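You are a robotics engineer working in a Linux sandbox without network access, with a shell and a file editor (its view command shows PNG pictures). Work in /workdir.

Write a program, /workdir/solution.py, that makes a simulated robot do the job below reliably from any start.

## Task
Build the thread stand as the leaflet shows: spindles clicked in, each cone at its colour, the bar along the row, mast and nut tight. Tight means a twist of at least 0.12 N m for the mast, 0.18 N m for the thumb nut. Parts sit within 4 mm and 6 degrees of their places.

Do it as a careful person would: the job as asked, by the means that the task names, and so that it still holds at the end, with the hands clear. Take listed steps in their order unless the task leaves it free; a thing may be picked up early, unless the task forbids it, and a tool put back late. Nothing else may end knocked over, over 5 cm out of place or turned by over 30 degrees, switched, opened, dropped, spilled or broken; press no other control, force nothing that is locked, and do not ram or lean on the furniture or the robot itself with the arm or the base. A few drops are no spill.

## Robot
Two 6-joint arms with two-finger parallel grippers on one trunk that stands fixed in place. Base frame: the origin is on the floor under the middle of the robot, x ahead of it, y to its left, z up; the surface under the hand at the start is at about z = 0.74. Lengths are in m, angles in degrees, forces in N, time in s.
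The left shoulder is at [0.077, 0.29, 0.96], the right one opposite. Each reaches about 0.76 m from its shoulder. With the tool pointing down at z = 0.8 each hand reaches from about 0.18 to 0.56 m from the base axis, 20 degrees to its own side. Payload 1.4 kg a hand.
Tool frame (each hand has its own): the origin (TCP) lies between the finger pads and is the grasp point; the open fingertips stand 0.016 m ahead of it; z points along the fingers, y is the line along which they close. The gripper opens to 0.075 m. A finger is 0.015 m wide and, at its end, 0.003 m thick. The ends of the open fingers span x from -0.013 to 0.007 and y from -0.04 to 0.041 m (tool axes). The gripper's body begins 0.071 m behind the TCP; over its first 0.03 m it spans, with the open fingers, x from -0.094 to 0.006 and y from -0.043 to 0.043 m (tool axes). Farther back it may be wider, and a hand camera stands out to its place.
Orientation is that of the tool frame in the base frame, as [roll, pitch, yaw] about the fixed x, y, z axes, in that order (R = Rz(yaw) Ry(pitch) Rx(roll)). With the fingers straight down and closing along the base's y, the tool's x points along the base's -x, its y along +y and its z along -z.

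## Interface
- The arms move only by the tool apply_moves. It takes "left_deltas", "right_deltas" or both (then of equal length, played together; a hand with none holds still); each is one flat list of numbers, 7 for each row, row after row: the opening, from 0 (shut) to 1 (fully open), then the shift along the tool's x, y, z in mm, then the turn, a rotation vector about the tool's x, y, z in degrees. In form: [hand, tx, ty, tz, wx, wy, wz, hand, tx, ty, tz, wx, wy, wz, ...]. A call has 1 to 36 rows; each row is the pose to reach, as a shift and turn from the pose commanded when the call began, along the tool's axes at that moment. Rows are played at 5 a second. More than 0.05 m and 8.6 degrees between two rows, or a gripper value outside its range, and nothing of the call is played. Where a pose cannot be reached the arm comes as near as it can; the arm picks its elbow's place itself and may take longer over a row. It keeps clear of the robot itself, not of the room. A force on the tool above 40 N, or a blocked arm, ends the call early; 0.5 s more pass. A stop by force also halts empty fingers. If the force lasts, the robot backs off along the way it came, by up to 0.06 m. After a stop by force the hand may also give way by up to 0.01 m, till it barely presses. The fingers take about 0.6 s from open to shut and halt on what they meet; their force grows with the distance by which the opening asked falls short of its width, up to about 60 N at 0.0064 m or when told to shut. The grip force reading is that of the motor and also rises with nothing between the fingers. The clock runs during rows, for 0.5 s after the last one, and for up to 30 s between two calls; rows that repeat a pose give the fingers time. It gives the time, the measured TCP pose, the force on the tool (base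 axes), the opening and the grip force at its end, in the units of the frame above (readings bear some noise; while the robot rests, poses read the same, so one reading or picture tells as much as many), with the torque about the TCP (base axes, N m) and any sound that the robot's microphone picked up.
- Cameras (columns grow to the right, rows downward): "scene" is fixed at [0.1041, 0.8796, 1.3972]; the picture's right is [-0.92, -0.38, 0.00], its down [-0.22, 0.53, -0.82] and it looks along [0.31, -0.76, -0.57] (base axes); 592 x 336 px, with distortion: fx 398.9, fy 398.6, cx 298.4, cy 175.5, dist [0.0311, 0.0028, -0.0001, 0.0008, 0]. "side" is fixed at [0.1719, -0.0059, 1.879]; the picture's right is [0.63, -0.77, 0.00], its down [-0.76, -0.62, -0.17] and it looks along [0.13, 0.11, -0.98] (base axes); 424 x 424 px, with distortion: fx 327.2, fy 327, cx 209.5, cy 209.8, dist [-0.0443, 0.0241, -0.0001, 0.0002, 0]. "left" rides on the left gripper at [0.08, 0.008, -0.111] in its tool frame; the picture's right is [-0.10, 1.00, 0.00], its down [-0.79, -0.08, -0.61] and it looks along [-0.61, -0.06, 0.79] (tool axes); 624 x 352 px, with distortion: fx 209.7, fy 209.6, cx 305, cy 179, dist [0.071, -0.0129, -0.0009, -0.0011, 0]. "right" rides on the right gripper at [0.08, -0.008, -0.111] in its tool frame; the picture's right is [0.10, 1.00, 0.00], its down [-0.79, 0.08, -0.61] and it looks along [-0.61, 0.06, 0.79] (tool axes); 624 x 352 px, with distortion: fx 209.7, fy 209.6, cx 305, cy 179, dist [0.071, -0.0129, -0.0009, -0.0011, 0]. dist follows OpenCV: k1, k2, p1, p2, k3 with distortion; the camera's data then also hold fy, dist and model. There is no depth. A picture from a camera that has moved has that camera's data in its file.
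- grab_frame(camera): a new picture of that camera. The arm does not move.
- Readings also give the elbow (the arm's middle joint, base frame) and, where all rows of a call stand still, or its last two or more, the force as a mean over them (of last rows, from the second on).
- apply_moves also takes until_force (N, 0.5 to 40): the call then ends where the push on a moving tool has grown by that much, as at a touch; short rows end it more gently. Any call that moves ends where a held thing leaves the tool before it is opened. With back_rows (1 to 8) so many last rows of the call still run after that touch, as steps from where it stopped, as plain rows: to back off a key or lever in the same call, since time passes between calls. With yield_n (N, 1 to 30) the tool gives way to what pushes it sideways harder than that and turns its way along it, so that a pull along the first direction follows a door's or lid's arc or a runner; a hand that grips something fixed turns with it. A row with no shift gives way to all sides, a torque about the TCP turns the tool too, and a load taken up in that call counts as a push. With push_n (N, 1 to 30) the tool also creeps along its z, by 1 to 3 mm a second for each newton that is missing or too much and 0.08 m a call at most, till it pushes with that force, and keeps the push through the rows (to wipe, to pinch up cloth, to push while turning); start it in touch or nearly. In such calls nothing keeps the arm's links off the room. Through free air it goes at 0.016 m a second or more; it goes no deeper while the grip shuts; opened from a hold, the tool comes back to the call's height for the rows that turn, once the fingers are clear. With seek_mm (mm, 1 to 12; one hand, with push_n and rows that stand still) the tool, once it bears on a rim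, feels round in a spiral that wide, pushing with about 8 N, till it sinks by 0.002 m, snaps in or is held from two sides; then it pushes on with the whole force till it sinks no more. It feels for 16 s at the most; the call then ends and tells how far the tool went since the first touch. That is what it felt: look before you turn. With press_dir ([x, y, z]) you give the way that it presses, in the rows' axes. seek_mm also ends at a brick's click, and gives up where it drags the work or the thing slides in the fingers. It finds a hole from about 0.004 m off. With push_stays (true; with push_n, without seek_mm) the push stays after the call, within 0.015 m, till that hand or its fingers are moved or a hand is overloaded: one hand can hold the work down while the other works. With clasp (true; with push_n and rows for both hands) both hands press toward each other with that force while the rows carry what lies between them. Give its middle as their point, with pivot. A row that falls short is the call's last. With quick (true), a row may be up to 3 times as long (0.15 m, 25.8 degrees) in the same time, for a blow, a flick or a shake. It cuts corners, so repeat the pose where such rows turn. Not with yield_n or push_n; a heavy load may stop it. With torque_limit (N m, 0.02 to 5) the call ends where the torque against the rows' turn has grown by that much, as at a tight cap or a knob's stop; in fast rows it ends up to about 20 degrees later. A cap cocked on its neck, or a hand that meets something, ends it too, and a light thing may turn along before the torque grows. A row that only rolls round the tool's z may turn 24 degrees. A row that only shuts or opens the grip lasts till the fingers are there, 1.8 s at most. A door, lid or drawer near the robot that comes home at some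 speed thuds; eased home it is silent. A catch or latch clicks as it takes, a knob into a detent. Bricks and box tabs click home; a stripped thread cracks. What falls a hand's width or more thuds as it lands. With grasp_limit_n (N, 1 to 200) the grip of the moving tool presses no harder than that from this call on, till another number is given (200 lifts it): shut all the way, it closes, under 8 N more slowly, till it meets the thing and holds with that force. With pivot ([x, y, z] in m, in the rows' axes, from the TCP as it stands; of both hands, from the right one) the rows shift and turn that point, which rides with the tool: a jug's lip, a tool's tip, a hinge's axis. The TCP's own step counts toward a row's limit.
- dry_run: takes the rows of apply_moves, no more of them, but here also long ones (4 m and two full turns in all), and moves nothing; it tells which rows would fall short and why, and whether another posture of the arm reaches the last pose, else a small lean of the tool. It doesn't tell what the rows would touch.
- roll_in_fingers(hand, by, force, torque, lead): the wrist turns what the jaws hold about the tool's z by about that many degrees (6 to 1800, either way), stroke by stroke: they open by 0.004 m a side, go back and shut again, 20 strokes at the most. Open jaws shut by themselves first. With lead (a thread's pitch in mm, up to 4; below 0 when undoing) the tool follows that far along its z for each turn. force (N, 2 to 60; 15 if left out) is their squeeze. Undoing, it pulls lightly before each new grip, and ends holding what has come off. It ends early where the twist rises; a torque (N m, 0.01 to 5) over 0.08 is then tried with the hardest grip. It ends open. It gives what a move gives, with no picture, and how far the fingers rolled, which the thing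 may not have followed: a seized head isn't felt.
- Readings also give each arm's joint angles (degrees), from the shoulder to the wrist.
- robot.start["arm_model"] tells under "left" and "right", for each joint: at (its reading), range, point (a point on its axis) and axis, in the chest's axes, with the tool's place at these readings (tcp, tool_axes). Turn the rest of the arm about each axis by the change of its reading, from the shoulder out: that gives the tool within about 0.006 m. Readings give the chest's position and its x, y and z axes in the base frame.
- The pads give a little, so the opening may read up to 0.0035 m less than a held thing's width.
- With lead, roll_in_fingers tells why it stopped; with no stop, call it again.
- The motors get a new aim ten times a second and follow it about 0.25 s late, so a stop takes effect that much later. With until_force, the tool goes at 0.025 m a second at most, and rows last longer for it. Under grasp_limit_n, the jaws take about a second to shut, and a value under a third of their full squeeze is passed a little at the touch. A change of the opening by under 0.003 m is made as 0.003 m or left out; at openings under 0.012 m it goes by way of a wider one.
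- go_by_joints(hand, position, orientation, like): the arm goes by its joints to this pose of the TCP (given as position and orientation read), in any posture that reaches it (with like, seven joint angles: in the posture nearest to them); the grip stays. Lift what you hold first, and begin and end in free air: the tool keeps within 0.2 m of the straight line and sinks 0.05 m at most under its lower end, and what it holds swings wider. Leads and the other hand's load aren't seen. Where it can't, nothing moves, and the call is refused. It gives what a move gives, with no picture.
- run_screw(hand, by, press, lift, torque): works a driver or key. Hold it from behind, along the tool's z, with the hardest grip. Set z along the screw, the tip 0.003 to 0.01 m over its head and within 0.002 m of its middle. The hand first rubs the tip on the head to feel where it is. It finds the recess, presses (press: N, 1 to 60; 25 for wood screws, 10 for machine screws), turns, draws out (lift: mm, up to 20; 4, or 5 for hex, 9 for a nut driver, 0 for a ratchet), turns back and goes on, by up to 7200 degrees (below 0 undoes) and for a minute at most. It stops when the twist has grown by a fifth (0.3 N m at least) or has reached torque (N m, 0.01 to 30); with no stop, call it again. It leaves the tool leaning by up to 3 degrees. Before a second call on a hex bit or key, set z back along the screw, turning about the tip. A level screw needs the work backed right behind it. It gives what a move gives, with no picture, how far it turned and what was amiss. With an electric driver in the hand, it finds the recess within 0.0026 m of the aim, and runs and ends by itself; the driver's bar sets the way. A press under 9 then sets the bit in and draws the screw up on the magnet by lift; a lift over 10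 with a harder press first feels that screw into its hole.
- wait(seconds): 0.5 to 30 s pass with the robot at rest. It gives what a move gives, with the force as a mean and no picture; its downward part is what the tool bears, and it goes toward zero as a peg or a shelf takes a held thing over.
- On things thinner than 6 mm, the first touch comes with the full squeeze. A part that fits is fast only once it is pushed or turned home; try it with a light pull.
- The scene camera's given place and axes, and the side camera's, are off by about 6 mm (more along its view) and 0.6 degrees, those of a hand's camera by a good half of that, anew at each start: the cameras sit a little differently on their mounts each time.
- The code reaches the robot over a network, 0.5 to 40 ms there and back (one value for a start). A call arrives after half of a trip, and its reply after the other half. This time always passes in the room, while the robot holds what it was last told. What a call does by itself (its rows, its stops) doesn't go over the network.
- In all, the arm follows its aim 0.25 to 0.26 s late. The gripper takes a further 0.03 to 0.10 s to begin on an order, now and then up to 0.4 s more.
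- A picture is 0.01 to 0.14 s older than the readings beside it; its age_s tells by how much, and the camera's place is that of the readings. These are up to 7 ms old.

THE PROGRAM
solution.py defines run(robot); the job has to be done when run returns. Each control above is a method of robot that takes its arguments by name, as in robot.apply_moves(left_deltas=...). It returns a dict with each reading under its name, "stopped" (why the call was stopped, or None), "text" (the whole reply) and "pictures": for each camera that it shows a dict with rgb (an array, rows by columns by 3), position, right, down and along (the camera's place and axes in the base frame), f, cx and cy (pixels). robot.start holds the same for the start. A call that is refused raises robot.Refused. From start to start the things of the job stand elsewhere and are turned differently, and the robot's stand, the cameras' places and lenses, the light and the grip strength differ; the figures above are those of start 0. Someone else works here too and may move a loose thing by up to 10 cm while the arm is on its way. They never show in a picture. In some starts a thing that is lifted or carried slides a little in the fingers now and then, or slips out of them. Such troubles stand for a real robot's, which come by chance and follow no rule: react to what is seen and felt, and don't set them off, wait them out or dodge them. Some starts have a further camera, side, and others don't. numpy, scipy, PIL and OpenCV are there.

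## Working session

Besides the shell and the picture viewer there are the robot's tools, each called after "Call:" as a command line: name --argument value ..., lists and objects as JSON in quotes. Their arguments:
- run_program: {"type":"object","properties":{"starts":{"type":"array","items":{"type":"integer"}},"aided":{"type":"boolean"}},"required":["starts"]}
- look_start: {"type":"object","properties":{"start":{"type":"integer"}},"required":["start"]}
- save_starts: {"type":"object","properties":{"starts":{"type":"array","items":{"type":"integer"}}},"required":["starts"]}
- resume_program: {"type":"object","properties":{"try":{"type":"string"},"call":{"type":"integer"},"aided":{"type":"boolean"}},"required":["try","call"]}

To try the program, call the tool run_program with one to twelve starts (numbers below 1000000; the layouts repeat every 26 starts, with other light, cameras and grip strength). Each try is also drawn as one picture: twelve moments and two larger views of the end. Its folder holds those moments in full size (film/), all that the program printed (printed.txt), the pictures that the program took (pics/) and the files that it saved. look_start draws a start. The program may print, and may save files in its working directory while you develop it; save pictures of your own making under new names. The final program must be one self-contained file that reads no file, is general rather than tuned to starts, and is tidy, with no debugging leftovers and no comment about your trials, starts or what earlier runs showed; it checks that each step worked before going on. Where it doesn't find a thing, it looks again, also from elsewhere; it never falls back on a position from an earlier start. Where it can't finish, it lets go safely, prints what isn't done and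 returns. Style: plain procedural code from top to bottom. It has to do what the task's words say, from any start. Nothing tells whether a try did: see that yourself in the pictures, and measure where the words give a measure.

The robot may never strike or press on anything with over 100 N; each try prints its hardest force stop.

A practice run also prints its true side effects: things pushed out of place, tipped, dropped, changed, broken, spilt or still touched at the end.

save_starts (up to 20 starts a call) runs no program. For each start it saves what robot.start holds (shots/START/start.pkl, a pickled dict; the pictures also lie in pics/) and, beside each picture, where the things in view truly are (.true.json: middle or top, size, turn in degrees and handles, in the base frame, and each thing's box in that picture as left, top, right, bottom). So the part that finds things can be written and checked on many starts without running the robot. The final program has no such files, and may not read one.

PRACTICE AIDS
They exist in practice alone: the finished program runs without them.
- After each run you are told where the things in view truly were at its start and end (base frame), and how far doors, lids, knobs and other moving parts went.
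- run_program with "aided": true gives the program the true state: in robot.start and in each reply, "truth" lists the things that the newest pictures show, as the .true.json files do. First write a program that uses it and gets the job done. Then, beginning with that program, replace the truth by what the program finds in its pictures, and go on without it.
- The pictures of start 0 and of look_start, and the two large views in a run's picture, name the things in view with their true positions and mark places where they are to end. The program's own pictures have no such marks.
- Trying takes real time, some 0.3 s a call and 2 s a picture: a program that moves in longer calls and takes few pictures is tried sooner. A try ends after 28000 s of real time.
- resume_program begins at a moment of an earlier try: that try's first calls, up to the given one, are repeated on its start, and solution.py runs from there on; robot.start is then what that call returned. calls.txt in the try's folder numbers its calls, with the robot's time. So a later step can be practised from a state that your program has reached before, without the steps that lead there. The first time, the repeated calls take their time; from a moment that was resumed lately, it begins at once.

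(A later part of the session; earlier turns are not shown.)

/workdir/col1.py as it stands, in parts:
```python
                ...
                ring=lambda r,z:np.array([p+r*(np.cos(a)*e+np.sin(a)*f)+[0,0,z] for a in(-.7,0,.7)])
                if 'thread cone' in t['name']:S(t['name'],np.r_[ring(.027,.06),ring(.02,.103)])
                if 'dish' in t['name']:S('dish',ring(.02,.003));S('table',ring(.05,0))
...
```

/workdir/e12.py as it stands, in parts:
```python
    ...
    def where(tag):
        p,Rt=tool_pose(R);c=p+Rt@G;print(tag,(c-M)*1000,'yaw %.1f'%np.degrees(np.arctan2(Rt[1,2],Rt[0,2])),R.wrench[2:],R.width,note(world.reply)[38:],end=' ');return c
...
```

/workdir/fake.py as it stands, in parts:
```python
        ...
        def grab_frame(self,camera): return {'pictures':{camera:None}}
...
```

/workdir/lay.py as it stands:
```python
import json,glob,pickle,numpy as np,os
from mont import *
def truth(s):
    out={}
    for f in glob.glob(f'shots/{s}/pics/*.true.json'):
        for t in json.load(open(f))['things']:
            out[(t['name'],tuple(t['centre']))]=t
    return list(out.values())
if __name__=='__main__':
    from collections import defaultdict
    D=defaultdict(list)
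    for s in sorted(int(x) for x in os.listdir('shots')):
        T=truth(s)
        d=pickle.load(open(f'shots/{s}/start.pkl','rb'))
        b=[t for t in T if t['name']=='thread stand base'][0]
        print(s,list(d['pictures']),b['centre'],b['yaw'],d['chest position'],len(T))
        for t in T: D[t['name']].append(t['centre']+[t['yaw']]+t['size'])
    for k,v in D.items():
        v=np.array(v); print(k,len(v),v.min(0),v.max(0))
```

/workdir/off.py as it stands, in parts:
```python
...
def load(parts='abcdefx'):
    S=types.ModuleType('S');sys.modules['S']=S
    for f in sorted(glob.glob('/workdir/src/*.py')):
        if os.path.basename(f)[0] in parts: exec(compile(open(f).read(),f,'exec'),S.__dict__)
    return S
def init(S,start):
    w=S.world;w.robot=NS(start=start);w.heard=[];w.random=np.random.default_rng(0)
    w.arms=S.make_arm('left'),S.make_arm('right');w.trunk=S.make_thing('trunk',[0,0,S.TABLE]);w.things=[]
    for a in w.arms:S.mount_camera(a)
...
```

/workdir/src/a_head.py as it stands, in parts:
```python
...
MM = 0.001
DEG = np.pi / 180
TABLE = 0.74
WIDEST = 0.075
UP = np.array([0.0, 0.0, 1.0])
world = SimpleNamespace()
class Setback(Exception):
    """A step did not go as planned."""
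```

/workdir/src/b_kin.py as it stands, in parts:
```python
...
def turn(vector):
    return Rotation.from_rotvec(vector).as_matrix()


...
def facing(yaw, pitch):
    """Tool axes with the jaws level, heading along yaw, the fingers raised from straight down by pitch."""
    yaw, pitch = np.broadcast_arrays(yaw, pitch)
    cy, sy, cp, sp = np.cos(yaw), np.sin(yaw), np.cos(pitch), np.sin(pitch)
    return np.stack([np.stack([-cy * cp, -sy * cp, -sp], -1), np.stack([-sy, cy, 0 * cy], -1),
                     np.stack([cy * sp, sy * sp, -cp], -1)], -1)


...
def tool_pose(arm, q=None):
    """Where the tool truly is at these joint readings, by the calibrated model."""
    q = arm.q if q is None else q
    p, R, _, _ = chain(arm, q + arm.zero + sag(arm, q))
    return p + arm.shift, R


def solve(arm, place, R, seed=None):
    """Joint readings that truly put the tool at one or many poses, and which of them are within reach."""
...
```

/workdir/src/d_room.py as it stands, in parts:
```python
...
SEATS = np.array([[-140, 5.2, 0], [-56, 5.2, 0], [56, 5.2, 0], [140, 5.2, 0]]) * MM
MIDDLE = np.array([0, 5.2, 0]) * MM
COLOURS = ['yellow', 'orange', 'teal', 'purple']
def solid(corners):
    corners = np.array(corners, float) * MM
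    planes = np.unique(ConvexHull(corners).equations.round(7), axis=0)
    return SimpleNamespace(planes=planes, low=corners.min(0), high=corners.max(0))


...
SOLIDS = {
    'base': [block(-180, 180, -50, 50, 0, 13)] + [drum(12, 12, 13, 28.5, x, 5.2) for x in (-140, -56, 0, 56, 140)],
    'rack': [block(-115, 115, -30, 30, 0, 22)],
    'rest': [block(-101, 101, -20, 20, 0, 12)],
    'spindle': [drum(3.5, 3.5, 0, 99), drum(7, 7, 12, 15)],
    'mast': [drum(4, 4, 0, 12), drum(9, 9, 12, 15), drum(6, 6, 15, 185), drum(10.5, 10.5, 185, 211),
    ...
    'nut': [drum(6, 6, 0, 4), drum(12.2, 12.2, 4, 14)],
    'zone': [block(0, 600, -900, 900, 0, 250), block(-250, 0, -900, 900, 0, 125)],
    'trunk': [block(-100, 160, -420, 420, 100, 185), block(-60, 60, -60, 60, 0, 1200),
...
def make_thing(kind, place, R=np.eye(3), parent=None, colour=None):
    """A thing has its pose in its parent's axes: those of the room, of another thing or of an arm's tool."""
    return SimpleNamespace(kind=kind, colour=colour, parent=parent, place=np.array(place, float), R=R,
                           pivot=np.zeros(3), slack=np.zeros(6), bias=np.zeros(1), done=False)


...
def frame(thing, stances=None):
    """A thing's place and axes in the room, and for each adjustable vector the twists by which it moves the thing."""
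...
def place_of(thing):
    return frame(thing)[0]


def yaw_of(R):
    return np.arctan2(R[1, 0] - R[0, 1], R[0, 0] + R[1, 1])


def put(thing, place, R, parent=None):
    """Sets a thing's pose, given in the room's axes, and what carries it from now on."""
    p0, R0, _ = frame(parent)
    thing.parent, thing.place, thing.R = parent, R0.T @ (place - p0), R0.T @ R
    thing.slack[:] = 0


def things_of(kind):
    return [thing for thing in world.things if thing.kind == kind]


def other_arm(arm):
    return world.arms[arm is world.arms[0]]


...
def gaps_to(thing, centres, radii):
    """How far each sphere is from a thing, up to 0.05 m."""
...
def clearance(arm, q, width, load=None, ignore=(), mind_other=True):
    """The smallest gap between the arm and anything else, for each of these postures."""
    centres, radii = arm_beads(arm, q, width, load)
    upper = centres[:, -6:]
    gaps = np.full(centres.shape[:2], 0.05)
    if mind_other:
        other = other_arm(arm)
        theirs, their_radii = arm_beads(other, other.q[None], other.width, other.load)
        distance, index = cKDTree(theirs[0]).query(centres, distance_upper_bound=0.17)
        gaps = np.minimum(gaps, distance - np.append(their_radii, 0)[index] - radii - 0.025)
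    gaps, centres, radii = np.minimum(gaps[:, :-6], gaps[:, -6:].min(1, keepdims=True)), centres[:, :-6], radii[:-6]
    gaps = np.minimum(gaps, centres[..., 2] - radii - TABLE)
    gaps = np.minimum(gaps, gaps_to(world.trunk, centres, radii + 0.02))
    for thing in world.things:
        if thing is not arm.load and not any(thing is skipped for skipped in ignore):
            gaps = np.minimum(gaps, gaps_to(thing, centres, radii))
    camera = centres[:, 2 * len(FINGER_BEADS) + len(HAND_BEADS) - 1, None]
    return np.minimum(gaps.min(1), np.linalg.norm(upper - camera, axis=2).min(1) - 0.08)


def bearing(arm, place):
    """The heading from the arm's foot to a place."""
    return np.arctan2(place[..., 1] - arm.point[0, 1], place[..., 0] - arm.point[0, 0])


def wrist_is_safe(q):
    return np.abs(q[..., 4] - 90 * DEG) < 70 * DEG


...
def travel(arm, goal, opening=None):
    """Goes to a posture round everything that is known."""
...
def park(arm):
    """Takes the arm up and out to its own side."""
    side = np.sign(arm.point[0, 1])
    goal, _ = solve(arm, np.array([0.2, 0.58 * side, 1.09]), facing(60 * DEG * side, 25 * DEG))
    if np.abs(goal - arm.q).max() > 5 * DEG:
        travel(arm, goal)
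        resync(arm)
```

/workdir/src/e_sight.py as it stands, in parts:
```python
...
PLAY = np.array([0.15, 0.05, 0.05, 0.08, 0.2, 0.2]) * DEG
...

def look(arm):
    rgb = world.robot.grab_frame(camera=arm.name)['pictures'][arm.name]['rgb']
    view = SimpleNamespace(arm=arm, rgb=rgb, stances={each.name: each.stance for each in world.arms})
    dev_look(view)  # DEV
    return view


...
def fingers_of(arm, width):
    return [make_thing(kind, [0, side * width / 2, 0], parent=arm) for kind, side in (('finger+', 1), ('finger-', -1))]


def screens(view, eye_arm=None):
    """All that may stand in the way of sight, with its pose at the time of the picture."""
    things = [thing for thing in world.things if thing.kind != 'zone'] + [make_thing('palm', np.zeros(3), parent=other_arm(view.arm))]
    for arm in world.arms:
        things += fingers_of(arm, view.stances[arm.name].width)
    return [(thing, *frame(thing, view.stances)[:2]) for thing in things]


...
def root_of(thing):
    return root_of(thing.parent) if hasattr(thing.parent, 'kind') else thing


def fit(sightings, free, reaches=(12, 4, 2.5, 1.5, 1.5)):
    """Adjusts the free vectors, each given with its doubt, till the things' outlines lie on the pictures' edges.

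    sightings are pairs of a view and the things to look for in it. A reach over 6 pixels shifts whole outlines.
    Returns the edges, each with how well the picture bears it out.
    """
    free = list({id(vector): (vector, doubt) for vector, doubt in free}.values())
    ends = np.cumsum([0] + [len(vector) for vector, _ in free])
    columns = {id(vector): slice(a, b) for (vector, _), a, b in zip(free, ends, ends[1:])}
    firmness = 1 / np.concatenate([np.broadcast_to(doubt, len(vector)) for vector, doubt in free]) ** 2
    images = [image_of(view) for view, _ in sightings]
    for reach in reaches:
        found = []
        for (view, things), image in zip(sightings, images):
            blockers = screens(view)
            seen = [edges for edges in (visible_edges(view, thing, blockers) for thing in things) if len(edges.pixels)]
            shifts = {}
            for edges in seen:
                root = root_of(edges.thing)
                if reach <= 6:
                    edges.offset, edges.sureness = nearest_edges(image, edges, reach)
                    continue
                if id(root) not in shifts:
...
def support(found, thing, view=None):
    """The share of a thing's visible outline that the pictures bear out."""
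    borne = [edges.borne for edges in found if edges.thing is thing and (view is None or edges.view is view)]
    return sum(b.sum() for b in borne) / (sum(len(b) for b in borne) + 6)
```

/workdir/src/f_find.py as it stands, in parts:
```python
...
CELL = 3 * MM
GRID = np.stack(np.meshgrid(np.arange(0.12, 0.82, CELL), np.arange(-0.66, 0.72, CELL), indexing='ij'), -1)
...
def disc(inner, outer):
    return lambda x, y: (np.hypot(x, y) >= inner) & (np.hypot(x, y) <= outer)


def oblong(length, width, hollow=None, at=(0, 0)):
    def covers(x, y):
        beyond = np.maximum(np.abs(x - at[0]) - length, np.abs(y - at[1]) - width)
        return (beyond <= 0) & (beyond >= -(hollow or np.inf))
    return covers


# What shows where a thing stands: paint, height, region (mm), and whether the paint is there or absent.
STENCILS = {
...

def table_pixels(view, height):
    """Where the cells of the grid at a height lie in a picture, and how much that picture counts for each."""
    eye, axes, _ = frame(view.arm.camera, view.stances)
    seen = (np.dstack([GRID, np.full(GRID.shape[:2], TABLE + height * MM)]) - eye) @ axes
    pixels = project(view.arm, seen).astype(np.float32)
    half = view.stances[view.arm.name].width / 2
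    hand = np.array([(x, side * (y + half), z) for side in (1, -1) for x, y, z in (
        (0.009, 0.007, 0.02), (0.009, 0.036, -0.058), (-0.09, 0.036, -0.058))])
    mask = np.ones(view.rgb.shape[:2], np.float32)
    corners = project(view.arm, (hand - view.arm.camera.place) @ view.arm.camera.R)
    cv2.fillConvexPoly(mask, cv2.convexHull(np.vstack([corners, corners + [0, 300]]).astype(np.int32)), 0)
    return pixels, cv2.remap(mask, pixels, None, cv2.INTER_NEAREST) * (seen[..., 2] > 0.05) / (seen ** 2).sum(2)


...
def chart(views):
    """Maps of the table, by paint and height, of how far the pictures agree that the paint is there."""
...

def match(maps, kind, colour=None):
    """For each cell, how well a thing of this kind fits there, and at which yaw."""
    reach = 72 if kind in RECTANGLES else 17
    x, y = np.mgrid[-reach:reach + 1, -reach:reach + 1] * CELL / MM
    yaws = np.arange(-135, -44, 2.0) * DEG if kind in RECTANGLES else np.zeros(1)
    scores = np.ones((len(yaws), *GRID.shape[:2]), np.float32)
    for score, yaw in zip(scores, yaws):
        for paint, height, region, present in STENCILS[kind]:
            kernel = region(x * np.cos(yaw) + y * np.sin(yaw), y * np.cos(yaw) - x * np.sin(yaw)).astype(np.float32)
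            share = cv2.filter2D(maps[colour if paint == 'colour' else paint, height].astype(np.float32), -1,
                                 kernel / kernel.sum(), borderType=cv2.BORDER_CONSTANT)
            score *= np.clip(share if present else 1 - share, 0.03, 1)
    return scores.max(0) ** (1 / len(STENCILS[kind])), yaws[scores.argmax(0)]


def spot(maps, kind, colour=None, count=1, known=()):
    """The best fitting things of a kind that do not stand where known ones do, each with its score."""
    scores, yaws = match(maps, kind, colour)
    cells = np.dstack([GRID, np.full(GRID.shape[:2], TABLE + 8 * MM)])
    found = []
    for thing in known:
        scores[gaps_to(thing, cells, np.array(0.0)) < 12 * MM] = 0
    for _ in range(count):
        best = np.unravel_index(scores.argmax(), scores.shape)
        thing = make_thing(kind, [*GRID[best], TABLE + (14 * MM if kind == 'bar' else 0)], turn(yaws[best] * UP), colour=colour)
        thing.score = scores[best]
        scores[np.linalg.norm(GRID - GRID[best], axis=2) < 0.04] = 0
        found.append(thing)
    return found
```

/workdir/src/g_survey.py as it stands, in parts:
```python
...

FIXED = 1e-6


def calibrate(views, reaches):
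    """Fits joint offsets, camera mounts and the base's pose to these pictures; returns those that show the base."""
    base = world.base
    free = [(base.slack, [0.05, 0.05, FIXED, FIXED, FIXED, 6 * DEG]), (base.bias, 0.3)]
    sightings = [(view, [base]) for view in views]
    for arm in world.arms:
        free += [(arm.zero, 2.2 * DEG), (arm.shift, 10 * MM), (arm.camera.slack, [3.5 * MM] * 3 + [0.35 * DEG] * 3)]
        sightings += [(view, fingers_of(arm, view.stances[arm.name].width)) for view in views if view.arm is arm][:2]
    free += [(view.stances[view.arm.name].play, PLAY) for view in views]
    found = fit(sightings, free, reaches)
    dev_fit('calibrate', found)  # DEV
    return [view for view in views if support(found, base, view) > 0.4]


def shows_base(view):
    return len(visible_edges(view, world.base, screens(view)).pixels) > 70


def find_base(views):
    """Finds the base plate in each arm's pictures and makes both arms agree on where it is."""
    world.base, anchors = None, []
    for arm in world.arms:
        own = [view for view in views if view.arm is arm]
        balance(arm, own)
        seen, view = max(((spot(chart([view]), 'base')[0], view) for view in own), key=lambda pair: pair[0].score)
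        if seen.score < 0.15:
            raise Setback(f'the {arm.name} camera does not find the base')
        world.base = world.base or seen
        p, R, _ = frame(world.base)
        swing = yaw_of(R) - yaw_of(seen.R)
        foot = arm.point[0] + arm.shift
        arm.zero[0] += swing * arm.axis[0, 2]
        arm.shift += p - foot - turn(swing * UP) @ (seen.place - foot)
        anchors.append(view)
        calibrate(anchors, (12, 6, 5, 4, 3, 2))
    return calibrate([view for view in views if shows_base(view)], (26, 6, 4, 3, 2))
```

```bash
cd /workdir; export OMP_NUM_THREADS=1 OPENBLAS_NUM_THREADS=1; python - <<'E'
import re
s=open('src/f_find.py').read()
a=s.index('# What shows where');b=s.index('def table_pixels')
s=s[:a]+'''# What shows where a thing stands: paint, height, region (mm), and how much it counts, below 0 for its absence.
STENCILS = {
    'base': [('grey', 12, oblong(172, 44), 1), ('grey', 12, oblong(200, 70, 14), -1)] + [
        (colour, 12, oblong(22, 10, at=(x, -39)), 1) for colour, x in zip(COLOURS, (-140, -56, 56, 140))],
    'rack': [('wood', 22, oblong(113, 28), 1), ('wood', 4, oblong(113, 28), 1), ('wood', 22, oblong(127, 42, 10), -1),
             ('free', 0, oblong(135, 50, 14), 1)],
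    'bar': [('grey', 22, oblong(156, 7), 2), ('grey', 22, oblong(170, 22, 10), -2), ('free', 0, oblong(170, 40, 12), 1)],
    'leaflet': [('grey', 4, oblong(210, 25, at=(0, 25)), 1), ('free', 0, oblong(210, 15, at=(0, 15)), -1),
                ('free', 0, oblong(210, 12, at=(0, -12)), 1)],
    'dish': [('dark', 4, disc(0, 31), 1), ('dark', 4, disc(36, 44), -1), ('free', 0, disc(38, 48), 1)],
    'adapter': [('grey', 42, disc(4, 13), 1), ('grey', 22, disc(0, 14), 1), ('grey', 4, disc(0, 16), 1),
                ('free', 0, disc(0, 14), -1), ('free', 0, disc(26, 36), 3)],
    'cone': [('colour', 22, disc(0, 27), 1), ('colour', 90, disc(14, 24), 1), ('free', 0, disc(38, 50), 0.5)],
    'nut': [('brass', 12, disc(3, 11), 1), ('brass', 4, disc(0, 10), 1), ('free', 0, disc(18, 28), 2)]}
OBLONG = ('base', 'rack', 'bar', 'leaflet')


'''+s[b:]
a=s.index('def match');b=s.index('def spot')
s=s[:a]+'''def match(maps, kind, colour=None):
    """For each cell, how well a thing of this kind fits there, and at which yaw."""
    reach, yaws = (74, np.arange(-135, -44, 3.0) * DEG) if kind in OBLONG else (17, np.zeros(1))
    x, y = np.mgrid[-reach:reach + 1, -reach:reach + 1] * CELL / MM
    scores = np.ones((len(yaws), *GRID.shape[:2]), np.float32)
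    for score, yaw in zip(scores, yaws):
        for paint, height, region, weight in STENCILS[kind]:
            kernel = region(x * np.cos(yaw) + y * np.sin(yaw), y * np.cos(yaw) - x * np.sin(yaw)).astype(np.float32)
            share = cv2.filter2D(maps[colour if paint == 'colour' else paint, height].astype(np.float32), -1,
                                 kernel / kernel.sum(), borderType=cv2.BORDER_CONSTANT)
            score *= np.clip(share if weight > 0 else 1 - share, 0.03, 1) ** abs(weight)
    return scores.max(0) ** (1 / len(STENCILS[kind])), yaws[scores.argmax(0)]


'''+s[b:]
open('src/f_find.py','w').write(s)
s=open('src/d_room.py').read()
s=s.replace("""    'zone': [""","""    'leaflet': [solid([(x, y, z) for x in (-220, 220) for y, z in ((0, 0), (110, 280), (300, 280), (300, 0))])],
    'zone': [""")
s=s.replace("    gaps = np.minimum(gaps, centres[..., 2] - radii - TABLE)\n","    gaps = np.minimum(gaps, centres[..., 2] - radii - TABLE + 10 * MM * (radii < 4 * MM))\n")
s=s.replace("bias=np.zeros(1), done=False)","bias=np.zeros(1))")
open('src/d_room.py','w').write(s)
s=open('src/e_sight.py').read()
s=s.replace("""def screens(view, eye_arm=None):
    \"\"\"All that may stand in the way of sight, with its pose at the time of the picture.\"\"\"
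    things = [thing for thing in world.things if thing.kind != 'zone'] + [make_thing('palm', np.zeros(3), parent=other_arm(view.arm))]
    for arm in world.arms:
        things += fingers_of(arm, view.stances[arm.name].width)
    return [(thing, *frame(thing, view.stances)[:2]) for thing in things]
""","""def screens(arm, stances):
    \"\"\"All that may stand in the way of this arm's camera, with its pose at these stances.\"\"\"
    things = [thing for thing in world.things if thing.kind not in ('zone', 'leaflet')]
    things.append(make_thing('palm', np.zeros(3), parent=other_arm(arm)))
    for each in world.arms:
        things += fingers_of(each, stances[each.name].width)
    return [(thing, *frame(thing, stances)[:2]) for thing in things]
""").replace("blockers = screens(view)","blockers = screens(view.arm, view.stances)")
s=s.replace("""def look(arm):
    rgb = world.robot.grab_frame(camera=arm.name)['pictures'][arm.name]['rgb']
    view = SimpleNamespace(arm=arm, rgb=rgb, stances={each.name: each.stance for each in world.arms})
    dev_look(view)  # DEV
""","""def stances_now():
    return {arm.name: arm.stance for arm in world.arms}


def look(arm):
    reply = world.robot.grab_frame(camera=arm.name)
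    view = SimpleNamespace(arm=arm, rgb=reply['pictures'][arm.name]['rgb'], stances=stances_now())
    dev_look(view, reply)  # DEV
""")
s=s.replace("""    free = list({id(vector)""","""    dev_snapshot('fit', sightings, free, reaches)  # DEV
    free = list({id(vector)""")
open('src/e_sight.py','w').write(s)
s=open('src/g_survey.py').read()
s=s.replace("    dev_fit('calibrate', found)  # DEV\n","").replace("screens(view))","screens(view.arm, view.stances))")
s=s.replace("""FIXED = 1e-6
""","""FIXED = 1e-6
ON_TABLE = np.array([8 * MM, 8 * MM, FIXED, FIXED, FIXED, 2 * DEG])
# Tool x, y, z, yaw and pitch (degrees) from which the left hand surveys its side; the right one mirrors them.
OUTLOOKS = np.array([(0.24, 0.47, 1.0, 0, 3), (0.32, 0.50, 0.99, -55, 22), (0.36, 0.30, 1.0, -10, 8),
                     (0.26, 0.24, 1.0, -5, 3), (0.26, 0.08, 1.02, -12, 12), (0.38, 0.10, 1.06, -25, 25),
                     (0.30, 0.0, 1.06, -75, 27), (0.30, 0.20, 0.98, 70, 14)])
WANTED = [('rack', None, 1), ('bar', None, 1), *(('cone', colour, 1) for colour in COLOURS), ('dish', None, 4),
          ('adapter', None, 4), ('nut', None, 1)]
""")
s=s.replace("""        seen, view = max(((spot(chart([view]), 'base')[0], view) for view in own), key=lambda pair: pair[0].score)
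""","""        own.sort(key=lambda view: -table_pixels(view, 0)[1][(np.abs(GRID - [0.4, 0.04]) < [0.1, 0.25]).all(2)].clip(0, 1).sum())
        seen, view = max(((spot(chart([view]), 'base')[0], view) for view in own[:4]), key=lambda pair: pair[0].score)
""")
s+='''

def level(thing):
    """Takes over a thing's fitted place and heading, with the thing standing upright at its old height."""
    p, R, _ = frame(thing)
    put(thing, [p[0], p[1], thing.place[2]], turn(yaw_of(R) * UP))


def viewpoints(arm, target, distances, elevations, skews, margin):
    """The free postures with the target in the clear part of the picture, and the camera's place in each."""
    around, distance, elevation, skew, below = (values.ravel() for values in np.meshgrid(
        np.arange(0, 360, 15) * DEG, distances, np.array(elevations) * DEG, np.array(skews) * DEG, [14 * DEG, 25 * DEG]))
    eyes = target + distance[:, None] * np.c_[np.cos(elevation) * np.cos(around), np.cos(elevation) * np.sin(around),
                                              np.sin(elevation)]
    R = facing(around + np.pi + skew, 52.4 * DEG - elevation + below)
    q, ok = solve(arm, eyes - R @ arm.camera.place, R)
    ok &= wrist_is_safe(q) & (q > arm.low + 3 * DEG).all(1) & (q < arm.high - 3 * DEG).all(1)
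    ok[ok] = clearance(arm, q[ok], WIDEST, arm.load) > margin
    return q[ok], eyes[ok]


def look_from(arm, postures):
    """Takes a picture from each of these postures that can be reached, and parks the arm."""
    views = []
    for q in postures:
        try:
            travel(arm, q)
        except Setback as setback:
            print(f'a view is left out: {setback}')
            continue
        views.append(look(arm))
    park(arm)
    return views


def look_round(scatter):
    """Pictures of the whole table from above all that may stand on it."""
    for arm in sorted(world.arms, key=lambda arm: -abs(tool_pose(arm)[0][1])):
        park(arm)
    zone = make_thing('zone', [0.4, 0, TABLE])
    world.things.append(zone)
    views = []
    try:
        for arm in world.arms:
            side = np.sign(arm.point[0, 1])
            poses = OUTLOOKS + scatter * world.random.uniform(-1, 1, OUTLOOKS.shape) * [0.03, 0.06, 0, 15, 0]
            q, ok = solve(arm, poses[:, :3] * [1, side, 1], facing(poses[:, 3] * side * DEG, poses[:, 4] * DEG))
            views += look_from(arm, q[ok & (clearance(arm, q, WIDEST, arm.load) > 0.02)])
    finally:
        world.things = [thing for thing in world.things if thing is not zone]
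    return views


def look_closely(arm, target, count):
    """Pictures of a place from postures that differ as much as they can."""
    q, _ = viewpoints(arm, target, [0.24, 0.3], [35, 50, 65], [0], 0.035)
    chosen = [arm.q]
    for _ in range(min(count, len(q))):
        chosen.append(q[np.linalg.norm(q[:, None] - chosen, axis=2).min(1).argmax()])
    return look_from(arm, sorted(chosen[1:], key=lambda posture: posture[5]))


def refine(views, things):
    """Sharpens the places of things that stand on the table; returns how well the pictures bear each out."""
    sightings = [(view, things) for view in views]
    free = [(thing.slack, ON_TABLE) for thing in things] + [(view.stances[view.arm.name].play, PLAY) for view in views]
    found = fit(sightings, free, (5, 3, 2))
    for thing in things:
        level(thing)
    return [support(found, thing) for thing in things]


def fill_rack(views, rack, counts):
    """Finds out in which of the rack's holes the mast and the spindles stand."""
    holes = list(np.arange(-2, 3) * 45 * MM)
    for kind in ('mast', 'spindle'):
        rods = [make_thing(kind, [x, 0, 10 * MM], parent=rack) for x in holes] if counts[kind] else []
        for rod in rods:
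            found = fit([(view, [rod]) for view in views], [(rod.slack, [1.5 * MM] * 3 + [0.5 * DEG] * 3)], (3, 2))
            rod.score = support(found, rod)
            rod.slack[:] = 0
        say(kind, 'in rack', np.array([rod.score for rod in rods]))  # DEV
        for rod in sorted(rods, key=lambda rod: -rod.score)[:counts[kind]]:
            if rod.score > 0.4:
                world.things.append(rod)
                holes.remove(rod.place[0])


def is_placed(thing):
    return thing is not world.base and root_of(thing) is world.base


def take_stock(views):
    """Replaces what is known of the loose things by what these pictures show."""
    dev_snapshot('stock', views)  # DEV
    kept = [thing for thing in world.things if is_placed(thing) or thing.kind == 'rest' or any(thing is arm.load for arm in world.arms)]
    world.things = [world.base] + kept
    maps = chart(views)
    if refine(views, [world.base])[0] < 0.5:
        seen = spot(maps, 'base')[0]
        put(world.base, seen.place, seen.R)
        refine(views, [world.base])
    world.things += [leaflet for leaflet in spot(maps, 'leaflet') if leaflet.score > 0.6]
    loose = []
    for kind, colour, count in WANTED:
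        count -= sum(thing.kind == kind and thing.colour == colour for thing in kept)
        loose += [thing for thing in spot(maps, kind, colour, count, world.things + loose) if thing.score > 0.55]
    world.things += loose
    for thing, borne in zip(loose, refine(views, loose)):
        say('  ', thing.kind, thing.colour, place_of(thing) * 1000, 'score %.2f borne %.2f' % (thing.score, borne))  # DEV
        if borne < 0.3:
            world.things = [other for other in world.things if other is not thing]
        elif thing.kind == 'bar' and not things_of('rest'):
            world.things.append(make_thing('rest', [*thing.place[:2], TABLE], thing.R))
    for rack in things_of('rack'):
        fill_rack(views, rack, {'mast': 1 - len(things_of('mast')), 'spindle': 4 - len(things_of('spindle'))})


def first_survey():
    """Finds the base, calibrates both arms on it from afar and from close by, and finds all the parts."""
    world.things = [make_thing('zone', [0.4, 0, TABLE])]
    views = look_round(0)
    world.things = []
    showing = calibrate(find_base(views), (3, 2, 1.5))
    take_stock(views)
    close = [view for arm in world.arms for view in look_closely(arm, place_of(world.base), 4)]
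    showing = calibrate(showing + [view for view in close if shows_base(view)], (10, 4, 2.5, 1.5, 1.5))
    if min(sum(view.arm is arm for view in showing) for arm in world.arms) < 3:
        raise Setback('the base is not seen well enough to calibrate the arms')
    say('calibrated', len(showing), [(a.zero / DEG, a.shift * 1000, a.camera.slack[:3] * 1000) for a in world.arms])  # DEV
    level(world.base)
    world.things = [thing for thing in world.things if thing.kind != 'rest']
    take_stock(views + close)
'''
open('src/g_survey.py','w').write(s)
E
cat > src/h_plan.py <<'E'


# ---------------------------------------------------------------- choosing arm, grip and heading


def handling(tip, width, hover, approach, rim, seat, release, steepest=60, force=200):
    return SimpleNamespace(tip=tip * MM, width=width * MM, hover=hover * MM, approach=approach * MM, rim=rim * MM,
                           seat=seat * MM, release=release * MM, steepest=steepest * DEG, force=force,
                           opening=min(WIDEST, (width + 20) * MM))


# Height of the fingertips on the part and its width there; how far above the part and above its rim the hand starts
# to look; heights of its foot over the table at the rim, on its seat and where it may be let go.
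PARTS = {'mast': handling(190, 21, 50, 30, 30, 18, 18), 'spindle': handling(69, 7, 70, 40, 30, 18, 18),
         'dish': handling(6.5, 20, 90, 40, 117, 33.5, 70), 'adapter': handling(22, 31, 90, 40, 117, 48, 80),
         'cone': handling(75, 54, 70, 25, 117, 37.5, 37.5, force=15), 'bar': handling(2.5, 18, 80, 22, 248, 229, 229, 45),
         'nut': handling(5, 24, 90, 25, 248, 237, 240)}
THREADED = ('mast', 'nut')
PAD = np.array([-1.5, 0, 9]) * MM
PITCHES = np.arange(5, 61, 5) * DEG
TURNS = np.arange(-110, 111, 10) * DEG
NO_WAY = 50.0


def planned_hold(kind, pitch):
    """A part's foot and axes in the tool's axes when it is gripped upright with the fingers at this pitch."""
    R = facing(0, pitch)
    tool = -(R @ PAD) * [1, 1, 0] + (PARTS[kind].tip + 16.2 * MM * np.cos(pitch) + 5.7 * MM * np.sin(pitch)) * UP
    return -R.T @ tool, R.T


def hold_of(part):
    (p, R, _), (p_tool, R_tool, _) = frame(part), frame(part.parent)
    return R_tool.T @ (p - p_tool), R_tool.T @ R


def tool_for(hold, foot, yaw):
    """The tool pose that has a held part upright on this foot, with this heading."""
    R = turn(np.ravel(yaw)[:, None] * UP).reshape(np.shape(yaw) + (3, 3)) @ hold[1].T
    return foot - R @ hold[0], R


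def column_costs(arm, hold, foot, yaws, rises, width, ignore=()):
    """For each heading, how awkward it is to move the hand up and down over this foot."""
    q, ok = solve(arm, *tool_for(hold, foot + np.array(rises)[:, None] * UP, yaws[:, None]))
    room = np.minimum(q - arm.low, arm.high - q).min((1, 2))
    ok = (ok & wrist_is_safe(q)).all(1) & (room > 2 * DEG)
    costs = np.full(len(yaws), np.inf)
    if ok.any():
        gaps = clearance(arm, q[ok].reshape(-1, 6), width, ignore=ignore, mind_other=False).reshape(-1, len(rises)).min(1)
        costs[ok] = np.where(gaps < 2.5 * MM, np.inf, 3 * np.clip(1 - gaps / 0.016, 0, 1) ** 2 + (5 * DEG / room[ok]) ** 2
                             + (np.abs(q[ok, :, 4] - 90 * DEG).max(1) / (70 * DEG)) ** 2
                             + (np.abs(q[ok, :, 5]).max(1) / (130 * DEG)) ** 2 + (25 * DEG / q[ok, :, 2].min(1)) ** 2)
    return costs


def headings(arm, kind, foot, row):
    """The headings that a part may be handled with; the bar has to lie along its row."""
    return yaw_of(frame(row)[1]) + np.array([0, np.pi]) if kind == 'bar' else bearing(arm, foot) + TURNS


def best(costs, yaws):
    return costs.min(), yaws[costs.argmin()]


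def picking(arm, part, pitch):
    """The cost and the heading of the best way to take a part at this pitch."""
    data, foot = PARTS[part.kind], place_of(part)
    yaws = headings(arm, part.kind, foot, part)
    return best(column_costs(arm, planned_hold(part.kind, pitch), foot, yaws, [0, 0.025, 0.05, data.hover],
                             data.opening + 4 * MM, [part] + things_of('rest') * (part.kind == 'bar')), yaws)


def on_base(seat, height):
    p, R, _ = frame(world.base)
    return p + R @ (seat + height * UP)


def clockwise_runs(costs):
    """For each heading, over how many further headings the hand can turn clockwise."""
    runs = np.zeros(len(costs), int)
    for k in range(1, len(costs)):
        runs[k] = runs[k - 1] + 1 if np.isfinite(costs[k] + costs[k - 1]) else 0
    return runs


def placing(arm, kind, hold, seat):
    """The cost and the heading of the best way to bring a held part down to its seat."""
    data, foot = PARTS[kind], on_base(seat, 0)
    yaws = headings(arm, kind, foot, world.base)
    heights = np.linspace(data.release, data.rim + data.approach, 5)
    costs = column_costs(arm, hold, foot, yaws, heights, data.width + 16 * MM)
    if kind in THREADED:
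        runs = clockwise_runs(column_costs(arm, hold, foot, yaws, [data.rim - 6 * MM, data.rim + 10 * MM], data.opening))
        costs += np.where(runs >= 6, 0.3 * np.clip(10 - runs, 0, 4), np.inf)
    elif data.release > data.seat:
        costs += np.isinf(column_costs(arm, hold, foot, yaws, [data.seat + 5 * MM], data.width + 16 * MM))
    return best(costs, yaws)


def setting_down(arm, kind, hold, foot):
    yaws = bearing(arm, foot) + TURNS
    return best(column_costs(arm, hold, foot, yaws, [0, 0.025, 0.05, PARTS[kind].hover], PARTS[kind].opening + 4 * MM), yaws)


def grips(kind):
    return [(arm, pitch) for arm in world.arms for pitch in PITCHES if pitch < PARTS[kind].steepest + DEG]


def pitch_costs(kind):
    return np.array([((pitch - 25 * DEG) / (25 * DEG)) ** 2 for _, pitch in grips(kind)])


def picking_costs(part):
    return np.array([picking(arm, part, pitch)[0] for arm, pitch in grips(part.kind)]) + pitch_costs(part.kind)


def placing_costs(kind, seat):
    return np.array([placing(arm, kind, planned_hold(kind, pitch), seat)[0] for arm, pitch in grips(kind)])


def placed_at(kind, seat):
    return next((thing for thing in things_of(kind) if thing.parent is world.base and abs(thing.place[0] - seat[0]) < 0.01), None)


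def open_seats(kind):
    return [seat for seat in ([MIDDLE] if kind in ('mast', 'bar', 'nut') else SEATS) if not placed_at(kind, seat)]


def belongs(part, seat):
    return part.colour is None or SEATS[COLOURS.index(part.colour), 0] == seat[0]


def free_spots(part):
    """Places on the table with room for a part, the middle ones first."""
    spots = np.array([(x, y, TABLE) for x in np.arange(0.24, 0.6, 0.04) for y in np.arange(-0.4, 0.46, 0.04)])
    radius = max(shape.high[1] for shape in SOLIDS[part.kind])
    for thing in world.things:
        if thing is not part:
            spots = spots[gaps_to(thing, spots + 8 * MM * UP, np.array(radius)) > 0.035]
    return spots[np.argsort(np.linalg.norm(spots - [0.36, 0.02, TABLE], axis=1))]


def plan_relay(part, taking, bringing):
    """The grip and the free place by which a part gets to where it can be taken to its seat."""
    options = []
    others = [thing for thing in world.things if thing is not part]
    for foot in free_spots(part)[:60:2]:
        everything, world.things = world.things, others
        standing = np.array([setting_down(arm, part.kind, planned_hold(part.kind, pitch), foot)[0]
                             for arm, pitch in grips(part.kind)])
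        world.things = everything
        cost = (taking + standing).min() + (standing + bringing + pitch_costs(part.kind)).min()
        if cost < NO_WAY:
            options.append((cost, grips(part.kind)[(taking + standing).argmin()], foot))
        if len(options) == 4:
            break
    return min(options, key=lambda option: option[0])[1:] if options else None


def plan_next(kind):
    """Which part to take next, with which arm and pitch, for which seat, and where to set it down on the way, if need be."""
    dev_snapshot('plan', kind)  # DEV
    parts, seats = [part for part in things_of(kind) if not is_placed(part)], open_seats(kind)
    if not parts:
        raise Setback(f'no {kind} is in sight')
    taking, bringing = [picking_costs(part) for part in parts], [placing_costs(kind, seat) for seat in seats]
    costs = np.array([[min((a + b).min(), NO_WAY) if belongs(part, seat) else 10 * NO_WAY
                       for seat, b in zip(seats, bringing)] for part, a in zip(parts, taking)])
    pairs = sorted(zip(*linear_sum_assignment(costs)), key=lambda pair: (abs(seats[pair[1]][0]), costs[pair]))
    for i, j in pairs:
        say('plan', kind, place_of(parts[i]) * 1000, seats[j][0], 'cost %.1f' % costs[i, j])  # DEV
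        if costs[i, j] < NO_WAY:
            return parts[i], *grips(kind)[(taking[i] + bringing[j]).argmin()], seats[j], None
        relay = belongs(parts[i], seats[j]) and kind not in ('mast', 'spindle', 'bar') and plan_relay(parts[i], taking[i], bringing[j])
        if relay:
            return parts[i], *relay[0], seats[j], relay[1]
    raise Setback(f'no {kind} can be brought to its seat')
E
cat > src/x_dev.py <<'E'


import pickle, time, traceback, io, builtins
np.set_printoptions(precision=2, suppress=True, linewidth=220)
LOG, TEXT, PICS = [], [], {}
DEV = SimpleNamespace(on=True, echo=False)


class Snap(pickle.Pickler):
    def persistent_id(self, obj):
        if id(obj) in PICS: return PICS[id(obj)][0]
        if obj is world.robot: return 'robot'


def dev_snapshot(tag, *what):
    if DEV.on:
        f = io.BytesIO(); Snap(f).dump((world, what)); LOG.append((tag, getattr(world, 'calls', 0), f.getvalue()))


def flush():
    pickle.dump(LOG, open('log.pkl', 'wb')); open('log.txt', 'w').write('\n'.join(TEXT) + '\n')


def dev_reply(r):
    world.calls = getattr(world, 'calls', 0) + 1
    t = ' | '.join(l for l in r['text'].split('\n') if not l.startswith(('left_', 'right_', 'chest', 'clock')) and 'joints allow' not in l)
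    if r['stopped'] or 'reach' in t or 'heard' in t:
        say('!!', t[:200])


def dev_look(view, reply):
    world.calls = view.call = getattr(world, 'calls', 0) + 1
    view.truth = reply.get('truth')
    PICS[id(view.rgb)] = (len(PICS), view.rgb)


def say(*a):
    TEXT.append('%4d %6.1f ' % (getattr(world, 'calls', 0), getattr(world, 'clock', 0)) + ' '.join(str(x) for x in a))
    if DEV.echo: builtins.print(TEXT[-1])


def print(*a):
    say('PRINT', *a)
E
cat > t5.py <<'E'
from off import *
import time,fake
from lay import truth
S=load('abcdefghx');S.DEV.on=False;w=S.world;D=S.DEG
def layout(s):
    init(S,pickle.load(open(f'shots/{s}/start.pkl','rb')));T=truth(s);sp=[]
    for t in T:
        n=t['name'];p=[*t['centre'][:2],0.74];R=S.turn(t['yaw']*D*S.UP)
        if 'base' in n:w.base=S.make_thing('base',p,R);w.things.append(w.base)
        elif 'bar' in n:w.things+=[S.make_thing('bar',np.add(p,[0,0,.014]),R),S.make_thing('rest',p,R)]
        elif 'spindle' in n:sp.append((p,R))
        elif 'thread cone' in n:w.things.append(S.make_thing('cone',p,colour=n.split()[0]))
        else:w.things.append(S.make_thing(n.split()[1],p))
    p,R=max(sp,key=lambda x:x[0][1]);rack=S.make_thing('rack',p+R@[.09,0,0],R);w.things.append(rack)
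    w.things+=[S.make_thing('mast' if k==2 else 'spindle',[k*.045,0,.01],parent=rack) for k in range(-2,3)]
    w.things.append(S.make_thing('nut',[0.69,-0.39,.74]))
    S.play=None
if __name__=='__main__':
  for s in eval(sys.argv[1]):
    layout(s);t=time.time();out=''
    for kind in('mast','spindle','dish','adapter','cone','bar','nut'):
        out+=' '+kind[:3]
        for k in range(9):
            if not S.open_seats(kind):break
            if all(S.is_placed(p) for p in S.things_of(kind)):break
            try:part,arm,pitch,seat,spot=S.plan_next(kind)
            except S.Setback as e:out+=' FAIL';break
            out+=' %s%.0f'%(arm.name[0],pitch/D)
            if spot is not None:S.put(part,spot,np.eye(3));out+='*';continue
            out+='/%.0f'%float(S.TEXT[-1].split()[-1])
            S.put(part,S.on_base(seat,S.PARTS[kind].seat),w.base.R,w.base)
    print(s,out,round(time.time()-t),flush=True)
E
(python t5.py "range(0,26,2)" > /tmp/a.txt 2>&1 & python t5.py "range(1,26,2)" > /tmp/b.txt 2>&1; wait); cat /tmp/a.txt /tmp/b.txt | sort -n | cut -c1-220
```

```text
Still running in the background as job /tmp/bash_jobs.1000/cf2fa2a72476 (pid 4999).
```

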